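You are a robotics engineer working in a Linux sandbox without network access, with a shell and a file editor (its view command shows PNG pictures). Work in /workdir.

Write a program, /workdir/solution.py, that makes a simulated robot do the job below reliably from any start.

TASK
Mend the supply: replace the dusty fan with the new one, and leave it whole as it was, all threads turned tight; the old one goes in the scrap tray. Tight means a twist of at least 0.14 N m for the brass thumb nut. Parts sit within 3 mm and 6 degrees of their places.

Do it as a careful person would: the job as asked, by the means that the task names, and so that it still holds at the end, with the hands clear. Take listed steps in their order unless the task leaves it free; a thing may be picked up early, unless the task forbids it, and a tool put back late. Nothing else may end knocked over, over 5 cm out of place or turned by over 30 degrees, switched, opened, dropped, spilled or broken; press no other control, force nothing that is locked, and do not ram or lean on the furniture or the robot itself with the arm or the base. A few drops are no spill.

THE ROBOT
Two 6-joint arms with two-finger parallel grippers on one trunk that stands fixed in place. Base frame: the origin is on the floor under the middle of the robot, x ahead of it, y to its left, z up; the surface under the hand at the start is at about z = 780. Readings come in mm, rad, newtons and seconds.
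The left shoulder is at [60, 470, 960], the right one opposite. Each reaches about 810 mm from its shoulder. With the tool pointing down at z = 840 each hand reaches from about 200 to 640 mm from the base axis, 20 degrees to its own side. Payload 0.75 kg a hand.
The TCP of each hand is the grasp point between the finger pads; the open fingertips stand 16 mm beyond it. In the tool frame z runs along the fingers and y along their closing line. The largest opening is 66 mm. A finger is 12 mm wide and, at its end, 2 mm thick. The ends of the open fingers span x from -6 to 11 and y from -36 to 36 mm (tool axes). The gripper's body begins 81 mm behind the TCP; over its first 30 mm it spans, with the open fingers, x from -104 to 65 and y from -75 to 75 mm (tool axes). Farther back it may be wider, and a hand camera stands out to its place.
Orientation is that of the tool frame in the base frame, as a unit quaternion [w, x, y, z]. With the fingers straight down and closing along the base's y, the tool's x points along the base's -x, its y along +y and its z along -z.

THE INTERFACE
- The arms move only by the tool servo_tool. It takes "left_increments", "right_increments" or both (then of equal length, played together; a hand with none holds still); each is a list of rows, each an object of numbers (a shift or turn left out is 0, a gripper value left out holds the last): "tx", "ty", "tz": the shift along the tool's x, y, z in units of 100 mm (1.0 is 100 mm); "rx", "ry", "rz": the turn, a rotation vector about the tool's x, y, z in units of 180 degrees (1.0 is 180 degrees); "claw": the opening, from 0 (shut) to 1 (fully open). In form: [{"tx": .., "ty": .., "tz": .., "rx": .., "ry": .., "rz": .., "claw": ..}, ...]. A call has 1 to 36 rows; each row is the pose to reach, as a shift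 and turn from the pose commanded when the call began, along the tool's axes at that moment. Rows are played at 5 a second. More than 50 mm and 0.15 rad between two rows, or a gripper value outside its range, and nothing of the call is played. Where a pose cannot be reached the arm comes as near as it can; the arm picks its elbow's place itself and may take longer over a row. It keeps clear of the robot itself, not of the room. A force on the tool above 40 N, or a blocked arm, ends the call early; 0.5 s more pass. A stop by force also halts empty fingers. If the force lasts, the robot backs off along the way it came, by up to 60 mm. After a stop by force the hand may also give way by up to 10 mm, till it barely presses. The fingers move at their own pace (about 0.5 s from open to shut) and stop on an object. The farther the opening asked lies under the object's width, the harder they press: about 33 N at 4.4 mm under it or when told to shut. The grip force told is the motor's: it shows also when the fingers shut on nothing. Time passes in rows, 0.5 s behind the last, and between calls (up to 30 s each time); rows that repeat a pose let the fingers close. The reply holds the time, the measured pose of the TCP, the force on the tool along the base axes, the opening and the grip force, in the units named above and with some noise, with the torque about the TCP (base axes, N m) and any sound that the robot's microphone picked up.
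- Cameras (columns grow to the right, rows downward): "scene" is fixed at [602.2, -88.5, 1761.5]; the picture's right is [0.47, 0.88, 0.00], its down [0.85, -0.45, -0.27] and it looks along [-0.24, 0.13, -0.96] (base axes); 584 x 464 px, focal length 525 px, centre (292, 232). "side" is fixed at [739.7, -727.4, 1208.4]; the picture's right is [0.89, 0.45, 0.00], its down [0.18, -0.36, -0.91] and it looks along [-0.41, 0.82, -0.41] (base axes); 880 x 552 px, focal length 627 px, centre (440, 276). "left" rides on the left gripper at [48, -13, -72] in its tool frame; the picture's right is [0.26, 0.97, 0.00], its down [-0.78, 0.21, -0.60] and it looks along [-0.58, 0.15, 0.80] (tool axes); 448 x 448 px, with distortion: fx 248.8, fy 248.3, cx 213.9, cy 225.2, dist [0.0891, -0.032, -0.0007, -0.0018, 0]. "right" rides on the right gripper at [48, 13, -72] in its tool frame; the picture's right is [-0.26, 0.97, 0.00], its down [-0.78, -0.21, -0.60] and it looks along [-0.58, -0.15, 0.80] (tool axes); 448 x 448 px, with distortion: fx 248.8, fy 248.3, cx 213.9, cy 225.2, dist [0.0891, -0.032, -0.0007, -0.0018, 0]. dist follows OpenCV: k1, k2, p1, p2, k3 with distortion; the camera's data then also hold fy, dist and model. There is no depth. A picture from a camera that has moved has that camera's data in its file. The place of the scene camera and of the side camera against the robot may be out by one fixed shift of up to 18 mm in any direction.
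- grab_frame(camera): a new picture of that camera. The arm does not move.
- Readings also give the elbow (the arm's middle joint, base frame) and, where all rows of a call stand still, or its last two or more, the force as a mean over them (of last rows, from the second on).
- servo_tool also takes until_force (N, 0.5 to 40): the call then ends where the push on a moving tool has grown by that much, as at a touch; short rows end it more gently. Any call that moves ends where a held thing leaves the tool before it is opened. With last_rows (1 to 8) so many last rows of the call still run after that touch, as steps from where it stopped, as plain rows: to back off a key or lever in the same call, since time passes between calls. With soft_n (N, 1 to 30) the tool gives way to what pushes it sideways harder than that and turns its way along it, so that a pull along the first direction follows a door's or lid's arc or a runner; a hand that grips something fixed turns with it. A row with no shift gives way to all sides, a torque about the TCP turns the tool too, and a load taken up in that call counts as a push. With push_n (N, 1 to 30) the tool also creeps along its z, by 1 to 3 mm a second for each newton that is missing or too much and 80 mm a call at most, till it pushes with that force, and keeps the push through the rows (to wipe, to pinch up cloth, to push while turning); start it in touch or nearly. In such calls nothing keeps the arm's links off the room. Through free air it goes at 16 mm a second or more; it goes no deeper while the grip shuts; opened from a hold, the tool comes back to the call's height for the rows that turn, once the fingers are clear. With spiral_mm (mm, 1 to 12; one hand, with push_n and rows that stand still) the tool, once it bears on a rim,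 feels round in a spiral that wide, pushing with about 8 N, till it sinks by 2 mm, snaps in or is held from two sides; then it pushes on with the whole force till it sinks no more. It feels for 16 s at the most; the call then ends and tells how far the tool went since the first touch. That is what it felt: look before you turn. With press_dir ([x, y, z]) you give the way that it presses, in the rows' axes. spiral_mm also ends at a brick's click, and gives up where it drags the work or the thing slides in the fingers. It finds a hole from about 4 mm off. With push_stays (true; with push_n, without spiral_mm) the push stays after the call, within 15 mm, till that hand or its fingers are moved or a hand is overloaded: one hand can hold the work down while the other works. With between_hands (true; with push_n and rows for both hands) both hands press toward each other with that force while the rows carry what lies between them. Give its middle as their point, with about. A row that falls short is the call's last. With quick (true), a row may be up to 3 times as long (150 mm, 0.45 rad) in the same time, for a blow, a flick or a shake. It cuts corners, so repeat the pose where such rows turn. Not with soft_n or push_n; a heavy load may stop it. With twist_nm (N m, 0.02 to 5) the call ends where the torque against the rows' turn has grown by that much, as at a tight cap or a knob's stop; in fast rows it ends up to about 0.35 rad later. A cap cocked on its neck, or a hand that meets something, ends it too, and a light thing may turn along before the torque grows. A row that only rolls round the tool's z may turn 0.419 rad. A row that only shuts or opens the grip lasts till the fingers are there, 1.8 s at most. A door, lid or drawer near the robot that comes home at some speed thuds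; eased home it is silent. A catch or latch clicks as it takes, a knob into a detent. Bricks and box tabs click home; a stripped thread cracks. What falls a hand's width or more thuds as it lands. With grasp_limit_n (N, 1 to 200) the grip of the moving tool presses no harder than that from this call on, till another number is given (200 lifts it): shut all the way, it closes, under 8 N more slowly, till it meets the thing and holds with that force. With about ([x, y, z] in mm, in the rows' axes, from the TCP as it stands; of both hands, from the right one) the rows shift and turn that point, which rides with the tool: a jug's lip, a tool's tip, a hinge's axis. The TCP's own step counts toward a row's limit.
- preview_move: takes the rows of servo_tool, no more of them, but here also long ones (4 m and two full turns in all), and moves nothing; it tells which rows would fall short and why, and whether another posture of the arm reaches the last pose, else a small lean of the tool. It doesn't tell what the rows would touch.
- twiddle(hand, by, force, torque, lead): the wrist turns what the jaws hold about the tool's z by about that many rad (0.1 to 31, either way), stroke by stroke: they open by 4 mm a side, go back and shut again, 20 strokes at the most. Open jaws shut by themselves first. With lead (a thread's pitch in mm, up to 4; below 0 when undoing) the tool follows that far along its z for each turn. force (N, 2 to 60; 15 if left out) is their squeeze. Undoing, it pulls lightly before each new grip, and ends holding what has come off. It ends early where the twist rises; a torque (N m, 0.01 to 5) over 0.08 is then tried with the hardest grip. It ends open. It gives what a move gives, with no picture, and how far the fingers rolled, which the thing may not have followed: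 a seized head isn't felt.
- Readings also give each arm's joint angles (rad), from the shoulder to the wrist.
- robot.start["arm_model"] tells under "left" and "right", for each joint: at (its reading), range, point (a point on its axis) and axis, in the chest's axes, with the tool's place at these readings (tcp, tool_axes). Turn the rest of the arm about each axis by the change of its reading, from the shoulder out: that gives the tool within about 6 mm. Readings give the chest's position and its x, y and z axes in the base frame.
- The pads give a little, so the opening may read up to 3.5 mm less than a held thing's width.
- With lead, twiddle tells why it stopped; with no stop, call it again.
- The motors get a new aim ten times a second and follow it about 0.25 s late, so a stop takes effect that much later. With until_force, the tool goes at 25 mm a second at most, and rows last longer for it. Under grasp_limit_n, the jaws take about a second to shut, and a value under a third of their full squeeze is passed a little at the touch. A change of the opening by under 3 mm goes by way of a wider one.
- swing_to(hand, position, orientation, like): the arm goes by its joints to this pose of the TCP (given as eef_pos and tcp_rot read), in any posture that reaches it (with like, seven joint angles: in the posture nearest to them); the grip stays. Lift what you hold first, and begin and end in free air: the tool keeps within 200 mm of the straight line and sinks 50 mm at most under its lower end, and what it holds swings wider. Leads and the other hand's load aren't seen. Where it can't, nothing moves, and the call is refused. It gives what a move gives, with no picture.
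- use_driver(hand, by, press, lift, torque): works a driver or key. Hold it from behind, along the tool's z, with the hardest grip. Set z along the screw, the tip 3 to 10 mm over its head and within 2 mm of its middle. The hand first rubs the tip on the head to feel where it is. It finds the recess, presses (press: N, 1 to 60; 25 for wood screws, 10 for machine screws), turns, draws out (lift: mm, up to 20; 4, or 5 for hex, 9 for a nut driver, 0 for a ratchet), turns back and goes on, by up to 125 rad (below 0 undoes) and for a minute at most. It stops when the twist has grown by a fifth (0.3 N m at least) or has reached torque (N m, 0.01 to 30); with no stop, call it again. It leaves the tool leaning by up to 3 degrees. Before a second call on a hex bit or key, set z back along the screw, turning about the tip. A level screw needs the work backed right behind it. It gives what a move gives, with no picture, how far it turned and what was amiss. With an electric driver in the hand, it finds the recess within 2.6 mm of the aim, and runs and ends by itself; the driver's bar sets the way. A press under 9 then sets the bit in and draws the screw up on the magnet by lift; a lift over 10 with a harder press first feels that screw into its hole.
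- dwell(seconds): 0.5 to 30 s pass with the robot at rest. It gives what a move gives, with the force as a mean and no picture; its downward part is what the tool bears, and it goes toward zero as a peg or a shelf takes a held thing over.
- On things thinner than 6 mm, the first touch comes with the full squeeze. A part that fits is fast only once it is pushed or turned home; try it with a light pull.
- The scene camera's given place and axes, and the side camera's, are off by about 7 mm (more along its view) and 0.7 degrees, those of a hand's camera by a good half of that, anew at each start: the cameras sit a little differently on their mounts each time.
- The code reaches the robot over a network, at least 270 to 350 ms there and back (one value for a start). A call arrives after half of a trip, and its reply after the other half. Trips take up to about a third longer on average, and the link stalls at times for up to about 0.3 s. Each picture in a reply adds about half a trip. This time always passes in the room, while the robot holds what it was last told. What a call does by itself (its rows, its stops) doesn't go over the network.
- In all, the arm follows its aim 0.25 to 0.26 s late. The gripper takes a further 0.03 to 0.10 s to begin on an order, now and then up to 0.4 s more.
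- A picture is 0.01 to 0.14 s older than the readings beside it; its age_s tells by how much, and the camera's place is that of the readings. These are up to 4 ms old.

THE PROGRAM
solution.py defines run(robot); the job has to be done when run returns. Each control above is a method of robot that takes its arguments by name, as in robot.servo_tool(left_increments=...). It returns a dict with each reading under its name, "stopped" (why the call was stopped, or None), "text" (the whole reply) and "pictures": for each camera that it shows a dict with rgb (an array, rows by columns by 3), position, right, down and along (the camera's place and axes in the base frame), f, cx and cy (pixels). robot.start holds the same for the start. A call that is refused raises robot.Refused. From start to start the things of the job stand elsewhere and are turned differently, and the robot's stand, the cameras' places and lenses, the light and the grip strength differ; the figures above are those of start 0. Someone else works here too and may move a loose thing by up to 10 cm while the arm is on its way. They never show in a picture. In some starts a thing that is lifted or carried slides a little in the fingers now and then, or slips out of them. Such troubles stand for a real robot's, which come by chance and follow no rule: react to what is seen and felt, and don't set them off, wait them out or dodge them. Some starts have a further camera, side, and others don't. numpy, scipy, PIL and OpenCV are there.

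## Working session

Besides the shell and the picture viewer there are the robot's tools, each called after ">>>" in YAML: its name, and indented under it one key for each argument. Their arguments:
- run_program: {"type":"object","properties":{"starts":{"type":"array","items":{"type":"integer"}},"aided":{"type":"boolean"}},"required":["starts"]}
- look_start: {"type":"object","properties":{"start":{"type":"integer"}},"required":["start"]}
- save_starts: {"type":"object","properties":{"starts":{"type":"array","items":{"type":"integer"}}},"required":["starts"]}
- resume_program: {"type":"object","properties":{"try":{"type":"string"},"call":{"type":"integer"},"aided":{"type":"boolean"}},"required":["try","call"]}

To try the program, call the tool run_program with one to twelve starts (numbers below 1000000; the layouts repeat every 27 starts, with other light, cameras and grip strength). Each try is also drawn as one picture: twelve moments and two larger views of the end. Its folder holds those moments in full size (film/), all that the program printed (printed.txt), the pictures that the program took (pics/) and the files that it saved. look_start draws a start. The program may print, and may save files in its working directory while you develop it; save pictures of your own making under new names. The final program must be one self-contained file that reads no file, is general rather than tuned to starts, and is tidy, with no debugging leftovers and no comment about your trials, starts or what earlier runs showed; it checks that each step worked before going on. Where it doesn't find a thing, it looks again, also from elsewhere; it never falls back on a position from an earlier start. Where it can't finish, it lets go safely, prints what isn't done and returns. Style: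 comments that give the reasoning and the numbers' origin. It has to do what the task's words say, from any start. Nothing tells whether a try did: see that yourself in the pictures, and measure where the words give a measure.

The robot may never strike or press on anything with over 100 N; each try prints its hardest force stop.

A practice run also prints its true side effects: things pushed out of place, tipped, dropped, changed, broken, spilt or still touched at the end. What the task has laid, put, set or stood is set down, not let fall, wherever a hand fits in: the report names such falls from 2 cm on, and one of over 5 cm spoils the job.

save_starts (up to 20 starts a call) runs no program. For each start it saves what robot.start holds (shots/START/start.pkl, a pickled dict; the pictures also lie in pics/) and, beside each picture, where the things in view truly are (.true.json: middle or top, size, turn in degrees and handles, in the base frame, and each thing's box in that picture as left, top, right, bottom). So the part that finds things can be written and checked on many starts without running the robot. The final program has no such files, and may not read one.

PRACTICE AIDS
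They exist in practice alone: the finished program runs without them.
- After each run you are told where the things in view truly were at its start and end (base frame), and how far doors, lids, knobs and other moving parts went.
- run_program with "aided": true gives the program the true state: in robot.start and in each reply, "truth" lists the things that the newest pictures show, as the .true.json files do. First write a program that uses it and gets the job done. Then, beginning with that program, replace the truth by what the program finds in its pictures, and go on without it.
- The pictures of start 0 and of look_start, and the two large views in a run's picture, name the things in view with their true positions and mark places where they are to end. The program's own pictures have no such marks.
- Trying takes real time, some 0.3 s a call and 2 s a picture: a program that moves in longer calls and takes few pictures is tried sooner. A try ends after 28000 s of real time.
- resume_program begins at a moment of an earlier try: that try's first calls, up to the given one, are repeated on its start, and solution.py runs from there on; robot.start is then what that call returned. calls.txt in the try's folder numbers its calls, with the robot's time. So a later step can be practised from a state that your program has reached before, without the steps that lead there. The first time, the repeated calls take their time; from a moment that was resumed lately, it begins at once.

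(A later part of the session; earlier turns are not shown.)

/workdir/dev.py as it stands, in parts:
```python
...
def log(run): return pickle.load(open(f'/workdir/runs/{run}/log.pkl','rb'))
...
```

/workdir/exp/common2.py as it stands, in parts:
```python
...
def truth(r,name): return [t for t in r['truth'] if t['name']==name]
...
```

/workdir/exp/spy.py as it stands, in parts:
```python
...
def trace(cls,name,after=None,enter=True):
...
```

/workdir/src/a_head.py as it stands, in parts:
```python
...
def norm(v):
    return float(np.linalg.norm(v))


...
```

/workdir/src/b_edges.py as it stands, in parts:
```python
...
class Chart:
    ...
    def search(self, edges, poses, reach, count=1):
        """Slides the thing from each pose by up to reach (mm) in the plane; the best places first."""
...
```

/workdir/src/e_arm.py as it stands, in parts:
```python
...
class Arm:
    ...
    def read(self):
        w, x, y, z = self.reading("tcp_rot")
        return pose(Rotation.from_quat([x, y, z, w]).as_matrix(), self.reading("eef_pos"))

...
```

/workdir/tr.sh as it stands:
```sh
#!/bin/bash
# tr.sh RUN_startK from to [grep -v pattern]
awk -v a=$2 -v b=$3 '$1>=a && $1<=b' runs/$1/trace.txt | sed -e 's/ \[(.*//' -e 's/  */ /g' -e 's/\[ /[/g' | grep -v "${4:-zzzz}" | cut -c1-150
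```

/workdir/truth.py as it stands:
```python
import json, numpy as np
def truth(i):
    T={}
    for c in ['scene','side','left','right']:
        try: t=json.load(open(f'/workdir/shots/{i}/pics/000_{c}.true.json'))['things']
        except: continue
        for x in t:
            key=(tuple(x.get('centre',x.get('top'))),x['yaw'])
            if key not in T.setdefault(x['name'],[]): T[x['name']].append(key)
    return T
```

View /workdir/v/m.png

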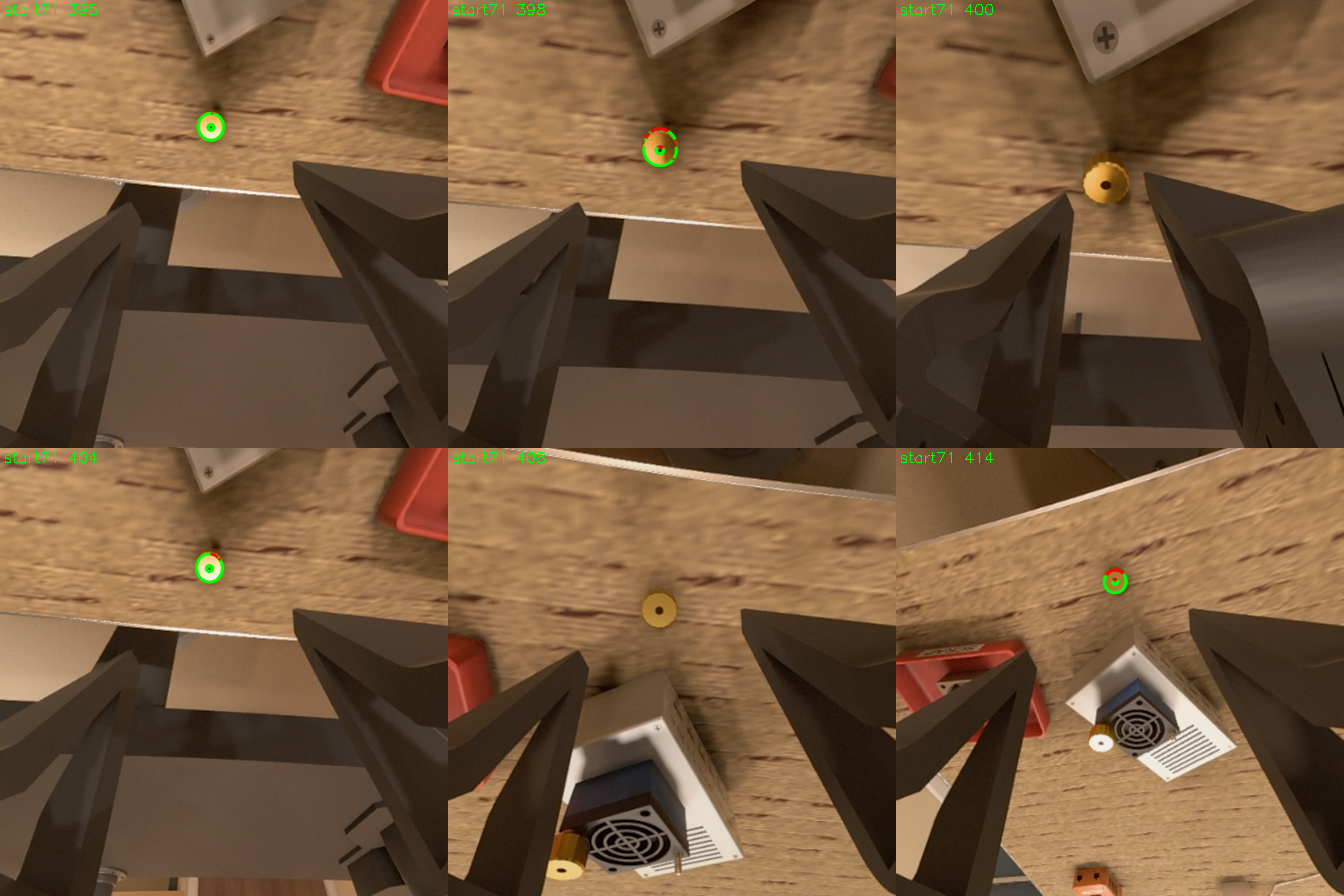

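```bash
cd /workdir; ./tr.sh 013_start69 280 298 | head -40; cat > t62.py <<'E'
# jumps of things in truth between consecutive sightings while not held; sag range; stroke stats
from dev import *
import sys,re
for d in sorted(glob.glob('runs/01[23]_start*')):
    run=d.split('/')[1]; L=log(run); last={}; out=[]
    for l in L:
        for t in l['r'].get('truth',[]):
            if 'centre' not in t or 'nut' in t['name']: continue
            c=np.array(t['centre']); k=t['name']
            if k in last and np.linalg.norm(c[:2]-last[k][0][:2])>12 and abs(c[2]-last[k][0][2])<1.5 and c[2]<812: out.append((k,last[k][2],l['n'],(c-last[k][0])[:2].tolist(),round(t['yaw']-last[k][1])))
            last[k]=(c,t['yaw'],l['n'])
    s=[float(m) for m in re.findall(r'lid .*err \[ *(-?[\d.]+)',open(d+'/trace.txt').read())]
    print(run,'sag',np.percentile(s,[0,5,50,95,100]) if s else None,out)
E
python3 t62.py
```

```text
 280 573.8 move r [406. -71. 920.] miss [1. 1.1 0. 0.2 -0. 0. ] slack 55 lead [-20 11]
 280 573.8 mount guard
 280 573.8 make_ready guard 8.0 
 280 573.8 fetch guard 
 280 573.8 find R guard [527. -251.1 912. ]
 281 577.0 move r [527. -251. 920.] miss [1.5 0.7 1.9 0.9 0.1 -0.3] slack 65 lead [-19 12]
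 282 578.7 move r [527. -251. 912.] miss [0.3 1.5 -1.4 0.3 0.2 -0.2] slack 68 lead [-20 11]
 283 578.7 part guard 0.92 at [526.3 -251. 780. ] -15 tcp [0.6 1.6 129.9] err [-2.2 -1.5 0.9]
 284 581.0 move r [527. -250. 920.] miss [0.8 1. 2.2 0.1 -0.2 0. ] slack 64 lead [-18 12]
 285 582.8 move r [526. -252. 920.] miss [1.2 -0.1 -1.3 -0.1 0.2 0.3] slack 68 lead [-21 10]
 286 585.0 move r [526. -252. 862.] miss [0.8 1.5 0.9 0.2 0.1 -0.1] slack 82 lead [-20 11]
 287 585.0 part guard 0.94 at [526.5 -250.2 780. ] -15 tcp [0.4 -0.2 83.7] err [-1.4 -1. 0.5]
 287 585.0 close_in R guard [-0. -1. 17.] 
 288 588.2 move r [526. -251. 825.] miss [1.2 1.1 -1.4 -0. 0.2 -0.1] slack 87 lead [-21 10]
 289 588.2 xx see_part the guard is not to be seen
 289 588.2 xx close_in the guard is not to be seen
 289 588.2 xx fetch the guard is not to be seen
 289 588.2 xx make_ready the guard is not to be seen
 289 588.2 xx mount the guard is not to be seen
 289 588.2 clear_hands 
 290 592.8 move r [527. -250. 920.] miss [1.1 0.3 0.6 -0. -0.2 0. ] slack 65 lead [-21 10]
 290 592.8 mount guard
 290 592.8 make_ready guard 8.0 
 290 592.8 fetch guard 
 290 592.8 find R guard [526.2 -251.2 912. ]
 291 594.5 move r [526. -251. 920.] miss [0.4 0.5 -0.1 -0.1 0.1 0. ] slack 67 lead [-20 10]
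 292 596.3 move r [526. -251. 912.] miss [1.9 -0. 1.1 0.1 0. 0. ] slack 69 lead [-20 11]
 293 596.3 part guard 0.95 at [488.1 -214.3 780. ] -11 tcp [46.3 -28.6 131.2] err [-3.3 -0.5 1.3]
 294 598.8 move r [528. -251. 920.] miss [1.2 1.1 0.6 0.2 0.1 -0. ] slack 64 lead [-22 9]
 295 600.9 move r [488. -215. 920.] miss [-0.3 2.9 1.6 0.1 -0.2 -0.1] slack 85 lead [-20 11]
 296 603.4 move r [488. -215. 862.] miss [1.6 -0.3 1.3 -0. -0.2 -0.2] slack 101 lead [-19 12]
 297 603.4 part guard 0.96 at [490.9 -213. 780. ] -11 tcp [-0.9 -2.8 85.2] err [-1.4 -0.6 0.6]
 297 603.4 close_in R guard [-0. -1. 17.] 
 298 606.5 move r [491. -214. 825.] miss [1.2 0.8 0.7 0.1 -0. 0.1] slack 102 lead [-19 13]Traceback (most recent call last):
  File "/workdir/t62.py", line 11, in <module>
    last[k]=(c,t['yaw'],l['n'])
               ~^^^^^^^
KeyError: 'yaw'
```

```bash
cd /workdir && sed -i "s/t\['yaw'\]/t.get('yaw',0)/g" t62.py && python3 t62.py; cat > t63.py <<'E'
# per stroke: tcp height before/after, supply shift
import re,glob,numpy as np,collections
S=collections.defaultdict(list)
for d in sorted(glob.glob('runs/013_start*')):
    step=None; prev=None; rolls=0
    for l in open(d+'/trace.txt'):
        m=re.match(r' *(\d+) +[\d.]+  ?(take_off_nut|put_on_nut|tighten|take_off|mount|scrap_old_fan)\b',l)
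        if m: step=m[2]; prev=None
        if ' rolled ' in l or ' twist ' in l: rolls+=1
        if ' move ' in l or 'correct' in l or ' tap ' in l: prev=None
        m=re.search(r'lid [\d.]+ tcp \[([^\]]*)\] tilt [\d.]+ at \[([^\]]*)\] (-?\d+)',l)
        if m:
            cur=np.r_[np.fromstring(m[1],sep=' '),np.fromstring(m[2],sep=' '),float(m[3])]
            if prev is not None and rolls>=2: S[step].append(np.r_[prev[2],cur[2],cur[2]-prev[2],np.linalg.norm(cur[:2]-prev[:2]),np.linalg.norm(cur[3:5]-prev[3:5]),abs((cur[5]-prev[5]+180)%360-180),int(d[-2:]),int(l.split()[0])])
            prev=cur; rolls=0
np.set_printoptions(precision=1,suppress=True,linewidth=200)
for k,v in S.items():
    v=np.array(v); print(k,len(v),'z0 z1 dz lateral shift turn'); print(np.percentile(v[:,:6],[0,5,50,95,100],axis=0)); print(v[np.argsort(-v[:,4])[:4]])
E
python3 t63.py
```

```text
012_start0 sag [-11.4   -3.36  -2.6   12.32  22.3 ] []
012_start1 sag [-3.5 -2.2 -1.4 -0.9  0. ] []
012_start10 sag [-8.2  -1.2  -0.7  -0.14  0.6 ] [('memory card', 364, 364, [1.0, -24.0], 0), ('memory card', 364, 364, [1.0, -24.0], 0), ('memory card', 364, 364, [2.0, -24.0], 0), ('memory card', 364, 365, [-4.0, 72.0], 0), ('memory card', 365, 365, [1.0, -24.0], 0), ('memory card', 365, 365, [1.0, -24.0], 0), ('memory card', 365, 365, [2.0, -24.0], 0), ('memory card', 365, 366, [-3.0, 48.0], 0), ('memory card', 366, 366, [1.0, -24.0], 0), ('memory card', 366, 366, [2.0, -24.0], 0), ('memory card', 366, 367, [-3.0, 48.0], 0), ('memory card', 367, 367, [1.0, -24.0], 0), ('memory card', 367, 367, [2.0, -24.0], 0), ('memory card', 367, 368, [-3.0, 48.0], 0), ('memory card', 368, 368, [1.0, -24.0], 0), ('memory card', 368, 368, [2.0, -24.0], 0), ('memory card', 368, 369, [-3.0, 48.0], 0), ('memory card', 369,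 369, [1.0, -24.0], 0), ('memory card', 369, 369, [2.0, -24.0], 0), ('memory card', 369, 370, [-3.0, 48.0], 0), ('memory card', 370, 370, [1.0, -24.0], 0), ('memory card', 370, 370, [2.0, -24.0], 0), ('memory card', 370, 371, [-3.0, 48.0], 0), ('memory card', 371, 371, [1.0, -24.0], 0), ('memory card', 371, 371, [2.0, -24.0], 0), ('memory card', 371, 372, [-3.0, 48.0], 0), ('memory card', 372, 372, [1.0, -24.0], 0), ('memory card', 372, 372, [2.0, -24.0], 0), ('memory card', 372, 373, [-3.0, 48.0], 0), ('memory card', 373, 373, [1.0, -24.0], 0), ('memory card', 373, 373, [2.0, -24.0], 0), ('memory card', 373, 374, [-4.0, 72.0], 0), ('memory card', 374, 374, [1.0, -24.0], 0), ('memory card', 375, 375, [-1.0, 24.0], 0), ('memory card', 376, 376, [1.0, -24.0], 0), ('memory card', 376, 377, [-1.0, 24.0], 0), ('memory card', 377, 377, [1.0, -24.0], 0), ('memory card', 377, 377, [1.0, -24.0], 0), ('memory card', 377, 377, [2.0, -24.0], 0), ('memory card', 377, 378, [-4.0, 72.0], 0), ('memory card', 378, 378, [1.0, -24.0], 0), ('memory card', 378, 378, [1.0, -24.0], 0), ('memory card', 378, 378, [2.0, -24.0], 0), ('memory card', 378, 379, [-3.0, 48.0], 0), ('memory card', 379, 379, [1.0, -24.0], 0), ('memory card', 379, 379, [2.0, -24.0], 0), ('memory card', 379, 380, [-3.0, 48.0], 0), ('memory card', 380, 380, [1.0, -24.0], 0), ('memory card', 380, 380, [2.0, -24.0], 0), ('memory card', 380, 381, [-3.0, 48.0], 0), ('memory card', 381, 381, [1.0, -24.0], 0), ('memory card', 381, 381, [2.0, -24.0], 0), ('memory card', 381, 382, [-3.0, 48.0], 0), ('memory card', 382, 382, [1.0, -24.0], 0), ('memory card', 382, 382, [2.0, -24.0], 0), ('memory card', 382, 383, [-3.0, 48.0], 0), ('memory card', 385, 386, [-1.0, 24.0], 0), ('memory card', 386, 386, [1.0, -24.0], 0), ('memory card', 386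, 386, [1.0, -24.0], 0), ('memory card', 386, 386, [2.0, -24.0], 0), ('memory card', 386, 387, [-4.0, 72.0], 0), ('memory card', 387, 387, [1.0, -24.0], 0), ('memory card', 387, 387, [1.0, -24.0], 0), ('memory card', 387, 387, [2.0, -24.0], 0), ('memory card', 387, 388, [-3.0, 48.0], 0), ('memory card', 388, 388, [1.0, -24.0], 0), ('memory card', 388, 388, [2.0, -24.0], 0), ('memory card', 388, 389, [-3.0, 48.0], 0), ('memory card', 389, 389, [1.0, -24.0], 0), ('memory card', 389, 389, [2.0, -24.0], 0), ('memory card', 389, 390, [-3.0, 48.0], 0), ('memory card', 390, 390, [1.0, -24.0], 0), ('memory card', 390, 390, [2.0, -24.0], 0), ('memory card', 390, 391, [-3.0, 48.0], 0), ('memory card', 391, 391, [1.0, -24.0], 0), ('memory card', 391, 391, [2.0, -24.0], 0), ('memory card', 391, 392, [-3.0, 48.0], 0), ('memory card', 392, 392, [1.0, -24.0], 0), ('memory card', 392, 392, [2.0, -24.0], 0), ('memory card', 392, 393, [-3.0, 48.0], 0), ('memory card', 393, 393, [1.0, -24.0], 0), ('memory card', 393, 393, [2.0, -24.0], 0), ('memory card', 393, 397, [-3.0, 48.0], 0), ('memory card', 397, 397, [-1.0, 24.0], 0), ('memory card', 397, 397, [2.0, -48.0], 0), ('memory card', 397, 397, [2.0, -24.0], 0), ('memory card', 397, 398, [-4.0, 72.0], 0), ('memory card', 398, 398, [1.0, -24.0], 0), ('memory card', 398, 398, [1.0, -24.0], 0), ('memory card', 398, 398, [2.0, -24.0], 0), ('memory card', 398, 399, [-3.0, 48.0], 0), ('memory card', 399, 399, [1.0, -24.0], 0), ('memory card', 399, 399, [2.0, -24.0], 0), ('memory card', 399, 400, [-3.0, 48.0], 0), ('memory card', 400, 400, [1.0, -24.0], 0), ('memory card', 400, 400, [2.0, -24.0], 0), ('memory card', 400, 401, [-3.0, 48.0], 0), ('memory card', 401, 401, [1.0, -24.0], 0), ('memory card', 401, 401, [2.0, -24.0], 0), ('memory card',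 401, 402, [-3.0, 48.0], 0), ('memory card', 402, 402, [1.0, -24.0], 0), ('memory card', 402, 402, [2.0, -24.0], 0), ('memory card', 402, 403, [-3.0, 48.0], 0), ('memory card', 403, 403, [1.0, -24.0], 0), ('memory card', 403, 403, [2.0, -24.0], 0), ('memory card', 403, 404, [-3.0, 48.0], 0), ('memory card', 404, 404, [1.0, -24.0], 0), ('memory card', 404, 404, [2.0, -24.0], 0), ('memory card', 404, 405, [-3.0, 48.0], 0), ('memory card', 405, 405, [1.0, -24.0], 0), ('memory card', 405, 405, [2.0, -24.0], 0), ('memory card', 405, 406, [-3.0, 48.0], 0), ('memory card', 406, 406, [1.0, -24.0], 0), ('memory card', 406, 406, [2.0, -24.0], 0), ('memory card', 406, 407, [-3.0, 48.0], 0), ('memory card', 407, 407, [1.0, -24.0], 0), ('memory card', 407, 407, [2.0, -24.0], 0), ('memory card', 407, 408, [-3.0, 48.0], 0), ('memory card', 408, 408, [1.0, -24.0], 0), ('memory card', 408, 408, [2.0, -24.0], 0), ('memory card', 408, 409, [-3.0, 48.0], 0), ('memory card', 409, 409, [1.0, -24.0], 0), ('memory card', 409, 409, [2.0, -24.0], 0), ('memory card', 409, 410, [-3.0, 48.0], 0), ('memory card', 410, 410, [1.0, -24.0], 0), ('memory card', 410, 410, [2.0, -24.0], 0), ('memory card', 410, 411, [-3.0, 48.0], 0), ('memory card', 411, 411, [1.0, -24.0], 0), ('memory card', 411, 411, [2.0, -24.0], 0), ('memory card', 411, 412, [-3.0, 48.0], 0), ('memory card', 412, 412, [1.0, -24.0], 0), ('memory card', 412, 412, [2.0, -24.0], 0)]
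012_start19 sag [-1.9  -1.3  -0.7  -0.14  7.1 ] []
012_start24 sag [-3.1 -2.7 -2.2 -1.7 -1.3] []
012_start3 sag [-1.4 -1.2 -0.5  4.6  5.3] []
012_start6 sag [1.  1.5 2.1 7.3 9.5] []
012_start7 sag [-5.4  -2.3  -1.5   4.74  6.7 ] []
013_start56 sag [-5.7  -4.16 -3.6  -3.2  -1.9 ] [('memory card', 218, 218, [1.0, -24.0], 0), ('memory card', 218, 218, [1.0, -24.0], 0), ('memory card', 218, 219, [-2.0, 48.0], 0), ('memory card', 219, 219, [1.0, -24.0], 0), ('memory card', 219, 219, [1.0, -24.0], 0), ('memory card', 219, 220, [-2.0, 48.0], 0), ('memory card', 220, 220, [1.0, -24.0], 0), ('memory card', 220, 220, [1.0, -24.0], 0), ('memory card', 220, 221, [-2.0, 48.0], 0), ('memory card', 221, 221, [1.0, -24.0], 0), ('memory card', 221, 221, [1.0, -24.0], 0), ('memory card', 221, 222, [-2.0, 48.0], 0), ('memory card', 222, 222, [1.0, -24.0], 0), ('memory card', 222, 222, [1.0, -24.0], 0), ('memory card', 222, 223, [-2.0, 48.0], 0), ('memory card', 223, 223, [1.0, -24.0], 0), ('memory card', 223, 224, [-1.0, 24.0], 0), ('memory card', 224, 224, [1.0, -24.0], 0), ('memory card', 224, 225, [-1.0, 24.0], 0), ('memory card', 225, 225, [1.0, -24.0], 0), ('memory card', 225, 225, [1.0, -24.0], 0), ('memory card', 225, 226, [-2.0, 48.0], 0), ('memory card', 226, 226, [1.0, -24.0], 0), ('memory card', 226, 226, [1.0, -24.0], 0), ('memory card', 226, 227, [-2.0, 48.0], 0), ('memory card', 227, 227, [1.0, -24.0], 0), ('memory card', 227, 227, [1.0, -24.0], 0), ('memory card', 227, 228, [-2.0, 48.0], 0), ('memory card', 228, 228, [1.0, -24.0], 0), ('memory card', 228, 228, [1.0, -24.0], 0), ('memory card', 228, 229, [-2.0, 48.0], 0), ('memory card', 229, 229, [1.0, -24.0], 0), ('memory card', 229, 229, [1.0, -24.0], 0), ('memory card', 229, 230, [-2.0, 48.0], 0), ('memory card', 230, 230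, [1.0, -24.0], 0), ('memory card', 230, 231, [-1.0, 24.0], 0)]
013_start58 sag [-3.9  -3.25 -2.6  -2.1  -1.5 ] [('new fan', 245, 246, [62.0, 20.0], -3)]
013_start59 sag [-2.3 -1.5 -0.9 -0.4 -0.3] []
013_start62 sag [-5.5 -4.6 -3.9 -3.3 -2.7] []
013_start63 sag [-2.3  -1.86 -0.2   0.2   1.  ] []
013_start65 sag [-1.9 -1.7 -0.7 -0.1  0.4] [('memory card', 119, 119, [1.0, -24.0], 0), ('memory card', 119, 119, [1.0, -24.0], 0), ('memory card', 119, 120, [-2.0, 48.0], 0), ('memory card', 120, 120, [1.0, -24.0], 0), ('memory card', 120, 120, [1.0, -24.0], 0), ('memory card', 120, 121, [-2.0, 48.0], 0), ('memory card', 121, 121, [1.0, -24.0], 0), ('memory card', 121, 121, [1.0, -24.0], 0), ('memory card', 121, 122, [-2.0, 48.0], 0), ('memory card', 122, 122, [1.0, -24.0], 0), ('memory card', 122, 122, [1.0, -24.0], 0), ('memory card', 122, 123, [-2.0, 48.0], 0), ('memory card', 123, 123, [1.0, -24.0], 0), ('memory card', 123, 123, [1.0, -24.0], 0), ('memory card', 123, 124, [-2.0, 48.0], 0), ('memory card', 124, 124, [1.0, -24.0], 0), ('memory card', 124, 124, [1.0, -24.0], 0), ('memory card', 124, 125, [-2.0, 48.0], 0), ('memory card', 125, 125, [1.0, -24.0], 0), ('memory card', 125, 125, [1.0, -24.0], 0), ('memory card', 125, 126, [-2.0, 48.0], 0), ('memory card', 126, 126, [1.0, -24.0], 0), ('memory card', 126, 126, [1.0, -24.0], 0), ('memory card', 126, 126, [2.0, -24.0], 0), ('memory card', 126, 127, [-4.0, 72.0], 0), ('memory card', 127, 127, [1.0, -24.0], 0), ('memory card', 127, 127, [1.0, -24.0], 0), ('new fan', 209, 210, [-7.0, -69.0], -4), ('memory card', 127, 251, [-2.0, 48.0], 0), ('memory card', 251, 251, [1.0, -24.0], 0), ('memory card', 251, 251, [1.0, -24.0], 0), ('memory card', 251, 252, [-2.0, 48.0], 0), ('memory card', 252, 252, [1.0, -24.0], 0), ('memory card',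 252, 252, [1.0, -24.0], 0), ('memory card', 252, 253, [-2.0, 48.0], 0), ('memory card', 253, 253, [1.0, -24.0], 0), ('memory card', 253, 253, [1.0, -24.0], 0), ('memory card', 253, 254, [-2.0, 48.0], 0), ('memory card', 254, 254, [1.0, -24.0], 0), ('memory card', 254, 254, [1.0, -24.0], 0), ('memory card', 254, 254, [2.0, -24.0], 0), ('memory card', 254, 255, [-4.0, 72.0], 0), ('memory card', 255, 255, [1.0, -24.0], 0), ('memory card', 255, 255, [1.0, -24.0], 0), ('memory card', 255, 255, [2.0, -24.0], 0), ('memory card', 255, 256, [-4.0, 72.0], 0), ('memory card', 256, 256, [1.0, -24.0], 0), ('memory card', 256, 256, [1.0, -24.0], 0), ('memory card', 256, 256, [2.0, -24.0], 0), ('memory card', 256, 257, [-4.0, 72.0], 0), ('memory card', 257, 257, [1.0, -24.0], 0), ('memory card', 257, 257, [1.0, -24.0], 0), ('memory card', 257, 257, [2.0, -24.0], 0), ('memory card', 257, 258, [-4.0, 72.0], 0), ('memory card', 258, 258, [1.0, -24.0], 0), ('memory card', 258, 258, [1.0, -24.0], 0), ('memory card', 258, 258, [2.0, -24.0], 0)]
013_start66 sag [-2.4 -1.7 -1.3 -0.7 -0.4] []
013_start67 sag [-0.4 -0.2  1.4  2.8  2.9] []
013_start68 sag [-2.5 -2.1 -1.  -0.5  0.6] [('memory card', 156, 156, [-1.0, 24.0], 0), ('memory card', 156, 156, [2.0, -48.0], 0), ('memory card', 156, 156, [2.0, -24.0], 0), ('memory card', 156, 157, [-3.0, 48.0], 0), ('memory card', 157, 157, [-1.0, 24.0], 0), ('memory card', 157, 157, [2.0, -48.0], 0), ('memory card', 157, 157, [2.0, -24.0], 0), ('memory card', 157, 158, [-3.0, 48.0], 0), ('memory card', 158, 158, [-1.0, 24.0], 0), ('memory card', 158, 158, [2.0, -48.0], 0), ('memory card', 158, 158, [2.0, -24.0], 0), ('memory card', 158, 159, [-3.0, 48.0], 0), ('memory card', 159, 159, [-1.0, 24.0], 0), ('memory card', 159, 159, [2.0, -48.0], 0), ('memory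 card', 159, 159, [2.0, -24.0], 0), ('memory card', 159, 160, [-3.0, 48.0], 0), ('memory card', 160, 160, [-1.0, 24.0], 0), ('memory card', 160, 160, [2.0, -48.0], 0), ('memory card', 160, 160, [2.0, -24.0], 0), ('memory card', 160, 161, [-3.0, 48.0], 0), ('memory card', 161, 161, [-1.0, 24.0], 0), ('memory card', 161, 161, [2.0, -48.0], 0), ('memory card', 161, 161, [2.0, -24.0], 0), ('memory card', 161, 162, [-3.0, 48.0], 0), ('memory card', 162, 162, [-1.0, 24.0], 0), ('memory card', 162, 162, [2.0, -48.0], 0), ('memory card', 162, 162, [2.0, -24.0], 0), ('memory card', 162, 163, [-3.0, 48.0], 0), ('memory card', 163, 163, [-1.0, 24.0], 0), ('memory card', 163, 163, [2.0, -48.0], 0), ('memory card', 163, 163, [2.0, -24.0], 0), ('memory card', 163, 164, [-3.0, 48.0], 0), ('memory card', 164, 164, [-1.0, 24.0], 0), ('memory card', 164, 164, [2.0, -48.0], 0), ('memory card', 164, 164, [2.0, -24.0], 0), ('memory card', 164, 290, [-3.0, 48.0], 0), ('memory card', 290, 290, [-1.0, 24.0], 0), ('memory card', 290, 290, [2.0, -48.0], 0), ('memory card', 290, 290, [2.0, -24.0], 0), ('memory card', 290, 291, [-3.0, 48.0], 0), ('memory card', 291, 291, [-1.0, 24.0], 0), ('memory card', 291, 291, [2.0, -48.0], 0), ('memory card', 291, 291, [2.0, -24.0], 0), ('memory card', 291, 292, [-3.0, 48.0], 0), ('memory card', 292, 292, [-1.0, 24.0], 0), ('memory card', 292, 292, [2.0, -48.0], 0), ('memory card', 292, 292, [2.0, -24.0], 0)]
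013_start69 sag [-2.8  -2.05 -1.6  -0.8  -0.7 ] [('fan guard', 287, 288, [-35.0, 37.0], 4)]
013_start70 sag [-1.  -0.7 -0.3  0.2  0.5] []
013_start71 sag [-3.  -2.6 -2.1 -1.2 -0.9] []
take_off_nut 144 z0 z1 dz lateral shift turn
[[44.9 45.5 -0.9  0.   0.   0. ]
 [46.1 46.5  0.   0.2  0.   0. ]
 [48.5 49.8  1.1  0.9  0.   0. ]
 [51.  52.4  2.7  2.3  1.4  1. ]
 [51.6 54.4  4.8  3.3  3.   2. ]]
[[49.8 51.1  1.3  3.3  3.   2.  58.  38. ]
 [48.6 51.1  2.5  2.4  2.2  1.  59.  91. ]
 [46.9 47.1  0.2  1.3  2.2  0.  65.  62. ]
 [46.6 47.5  0.9  1.3  2.   0.  65.  15. ]]
put_on_nut 109 z0 z1 dz lateral shift turn
[[45.6 41.9 -5.6  0.1  0.   0. ]
 [46.6 44.2 -4.2  0.2  0.   0. ]
 [48.6 47.6 -1.1  0.9  0.   0. ]
 [51.5 50.2  0.4  2.4  1.4  1. ]
 [54.9 53.4  1.5 32.8 24.4 14. ]]
[[ 45.6  41.9  -3.7  32.8  24.4  14.   71.  389. ]
 [ 48.6  47.8  -0.8   3.    4.1   1.   65.  322. ]
 [ 49.9  47.   -2.9   1.5   2.8   2.   71.  472. ]
 [ 48.5  47.4  -1.1   0.3   2.    1.   70.  378. ]]
tighten 37 z0 z1 dz lateral shift turn
[[45.  42.9 -2.6  0.1  0.   0. ]
 [45.6 45.9 -1.2  0.5  0.   0. ]
 [47.4 47.7  0.2  1.1  1.   0. ]
 [48.6 51.8  4.2  2.5  2.   1.2]
 [48.7 55.9  7.3  2.9  2.2  4. ]]
[[ 47.2  48.9   1.7   1.5   2.2   4.   62.  623. ]
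 [ 47.6  52.    4.4   2.    2.    2.   56.  559. ]
 [ 48.5  48.6   0.1   1.2   2.    1.   70.  545. ]
 [ 46.8  47.4   0.6   2.5   1.4   0.   63.  507. ]]
```

```bash
cd /workdir
cat > t64.py <<'E'
import re,glob,numpy as np
for d in sorted(glob.glob('runs/013_start*')):
    out=[]
    for l in open(d+'/trace.txt'):
        if '!!' in l and 'stopped' in l: out.append('|S|')
        m=re.search(r'move (\w) .*miss \[([^\]]*)\].*lead \[([^\]]*)\]',l)
        if m: out.append((m[1],round(np.fromstring(m[2],sep=' ')[2]),int(np.fromstring(m[3],sep=' ').mean())))
    if '|S|' in out:
        i=out.index('|S|'); print(d[-2:],' '.join(o if o=='|S|' else f'{o[1]}/{o[2]}' for o in out[i-3:i+26]))
E
python3 t64.py; grep -h '!!' runs/013_start5[68]/trace.txt | cut -c1-300 | head -5
```

```text
56 -4/-25 -2/-26 -1/-27 |S| |S| 2/-7 4/-3 1/-2 -2/-4 |S| |S| 2/-1 0/5
58 3/-24 1/-23 1/-22 |S| |S| 3/-4 -1/-6 3/-3 0/-3 |S| |S| 0/-3 1/-6
62 4/-26 3/-24 1/-24 |S| |S| 10/-15 7/-9 5/-5 2/-4 |S| |S| 0/-2 3/2
63 3/-21 -2/-24 0/-24 |S| |S| 0/-3 1/-1 -1/-2 0/-2 |S| |S| -1/-3 2/5
65 0/-21 -1/-22 -2/-23 |S| |S| 4/-7 0/-6 1/-4 1/-3 |S| |S| 2/-3 2/-2
66 1/-26 2/-25 3/-22 |S| |S| 7/-17 8/-9 5/-4 2/-1 |S| |S| -1/-3 3/5
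68 -6/-31 2/-28 -2/-29 |S| 13/-19 8/-9 2/-8 |S| 0/-8 2/-6 2/-4 1/-3 |S| |S| 0/-1 0/-4
69 -3/-25 -2/-24 -4/-27 |S| 9/-18 8/-11 5/-7 8/0 -4/-2 1/-1 -1/-3 -1/-4 1/0 -1/-22 5/-12 -1/-1 0/0 1/1 -1/0 0/0 -2/-1 -3/-3 -2/-5 1/-5 0/-5 -1/-6 1/-4 0/-4 1/-3
70 -2/-22 -2/-24 1/-23 |S| |S| 7/-9 6/-4 -3/-7 0/-7 |S| |S| 1/-6 3/3
71 0/-24 1/-23 -2/-25 |S| |S| 4/-7 0/-7 4/-3 2/-1 0/-4 4/0 -1/-2 -1/-2 -1/-4 |S| |S| 0/-4 2/-5
 557  976.7    !! servo_tool ['stopped in row 30 (left hand): the torque grew by the amount asked; the commanded pose is now the measured one']
 572 1003.9    !! servo_tool ['stopped in row 24 (left hand): the torque grew by the amount asked; the commanded pose is now the measured one']
 588 1036.3    !! servo_tool ['stopped in row 27 (left hand): the torque grew by the amount asked; the commanded pose is now the measured one']
 593 1052.7    !! servo_tool ['stopped in row 27 (left hand): the torque grew by the amount asked; the commanded pose is now the measured one']
 545 1025.2    !! servo_tool ['stopped in row 28 (right hand): the torque grew by the amount asked; the commanded pose is now the measured one']
```

```bash
cd /workdir && grep -E "move [lr]|!!" runs/013_start69/trace.txt | sed -e 's/  */ /g' -e 's/\[ /[/g' | awk '$1<=100' | cut -c1-170 | head -50
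```

```text
 4 10.9 move r [394. -47. 922.] miss [-1.8 -0.8 -0.7 -0.4 0.1 0.2] slack 44 lead [-37 -7]
 6 14.4 move r [429. -44. 920.] miss [0.7 -0.3 0.1 0.2 0.1 -0.3] slack 24 lead [-37 -7]
 9 21.1 move r [430. -45. 900.] miss [0.9 0.6 -0.6 0.2 -0.1 -0.3] slack 24 lead [-37 -7]
 11 24.3 move r [430. -45. 878.] miss [-1.1 -1.5 -3. -0.3 0.4 0.2] slack 31 lead [-40 -10]
 52 111.0 move r [432. -53. 892.] miss [0.2 0.1 -1.9 -0. 0.1 -0.3] slack 28 lead [-39 -9]
 54 113.7 move r [432. -53. 920.] miss [-0.4 -0.5 -4.1 -0.3 0.2 -0.3] slack 21 lead [-42 -12]
 55 116.5 !! servo_tool ['stopped in row 10 (right hand): the held thing left the tool; the commanded pose is now the measured one']
 58 121.5 move r [395. -64. 922.] miss [-2.1 2.5 9.3 1.1 -0.6 0.6] slack 56 lead [-32 -4]
 61 124.6 move r [432. -54. 930.] miss [2.9 -0.3 8.1 0.7 -0.6 0. ] slack 26 lead [-26 3]
 63 129.7 move r [432. -54. 945.] miss [1.4 -0.5 4.9 0.1 -0.5 0. ] slack 21 lead [-22 8]
 65 132.5 move r [502. -54. 945.] miss [1.6 -1. 8.5 8.3 -8.4 -0. ] slack 13 lead [-16 16]
 68 138.2 move r [432. 16. 945.] miss [-1.5 -0.5 -3.7 9.7 -7.4 0.2] slack 15 lead [-18 13]
 71 143.9 move r [362. -54. 945.] miss [0.4 -1. 1.1 -0.1 -0.2 -0.2] slack 64 lead [-17 14]
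 74 151.2 move r [432. -124. 945.] miss [0.4 0.5 -1. 0. 0.2 0.2] slack 68 lead [-18 12]
 77 157.1 move r [582. -54. 945.] miss [-0.2 3. -1.1 17.8 -21.7 0.1] slack 13 lead [-19 11]
 79 162.9 move r [320. -446. 1010.] miss [0.5 -1.1 0.9 1. -0.9 0.1] slack 249 lead [-15 14]
 80 167.2 move l [432. 96. 945.] miss [-2.8 1.3 -1.1 0.2 0.4 -0.3] slack 48 lead [-37 -7]
 82 172.4 move l [320. 447. 1010.] miss [-1.4 -0.1 4.6 -0.3 -1.4 -0.1] slack 246 lead [-26 2]
 84 179.1 move r [282. -54. 945.] miss [-0.3 -0.4 -1.2 -0.5 -0.6 0.2] slack 104 lead [-16 13]
 87 186.4 move r [432. -204. 945.] miss [-1.3 1.8 0.4 0.4 0.3 0.2] slack 116 lead [-15 14]
 89 189.6 move r [382. -80. 920.] miss [0.7 -1.8 0.7 -0.5 -0.4 0. ] slack 80 lead [-14 16]
 92 194.0 move r [381. -79. 900.] miss [1.3 -1.4 -0.9 -0.3 0.1 -0.2] slack 82 lead [-15 15]
 94 196.9 move r [381. -79. 878.] miss [-0.8 -0.3 -0.4 -0. -0.1 0. ] slack 88 lead [-15 15]
```

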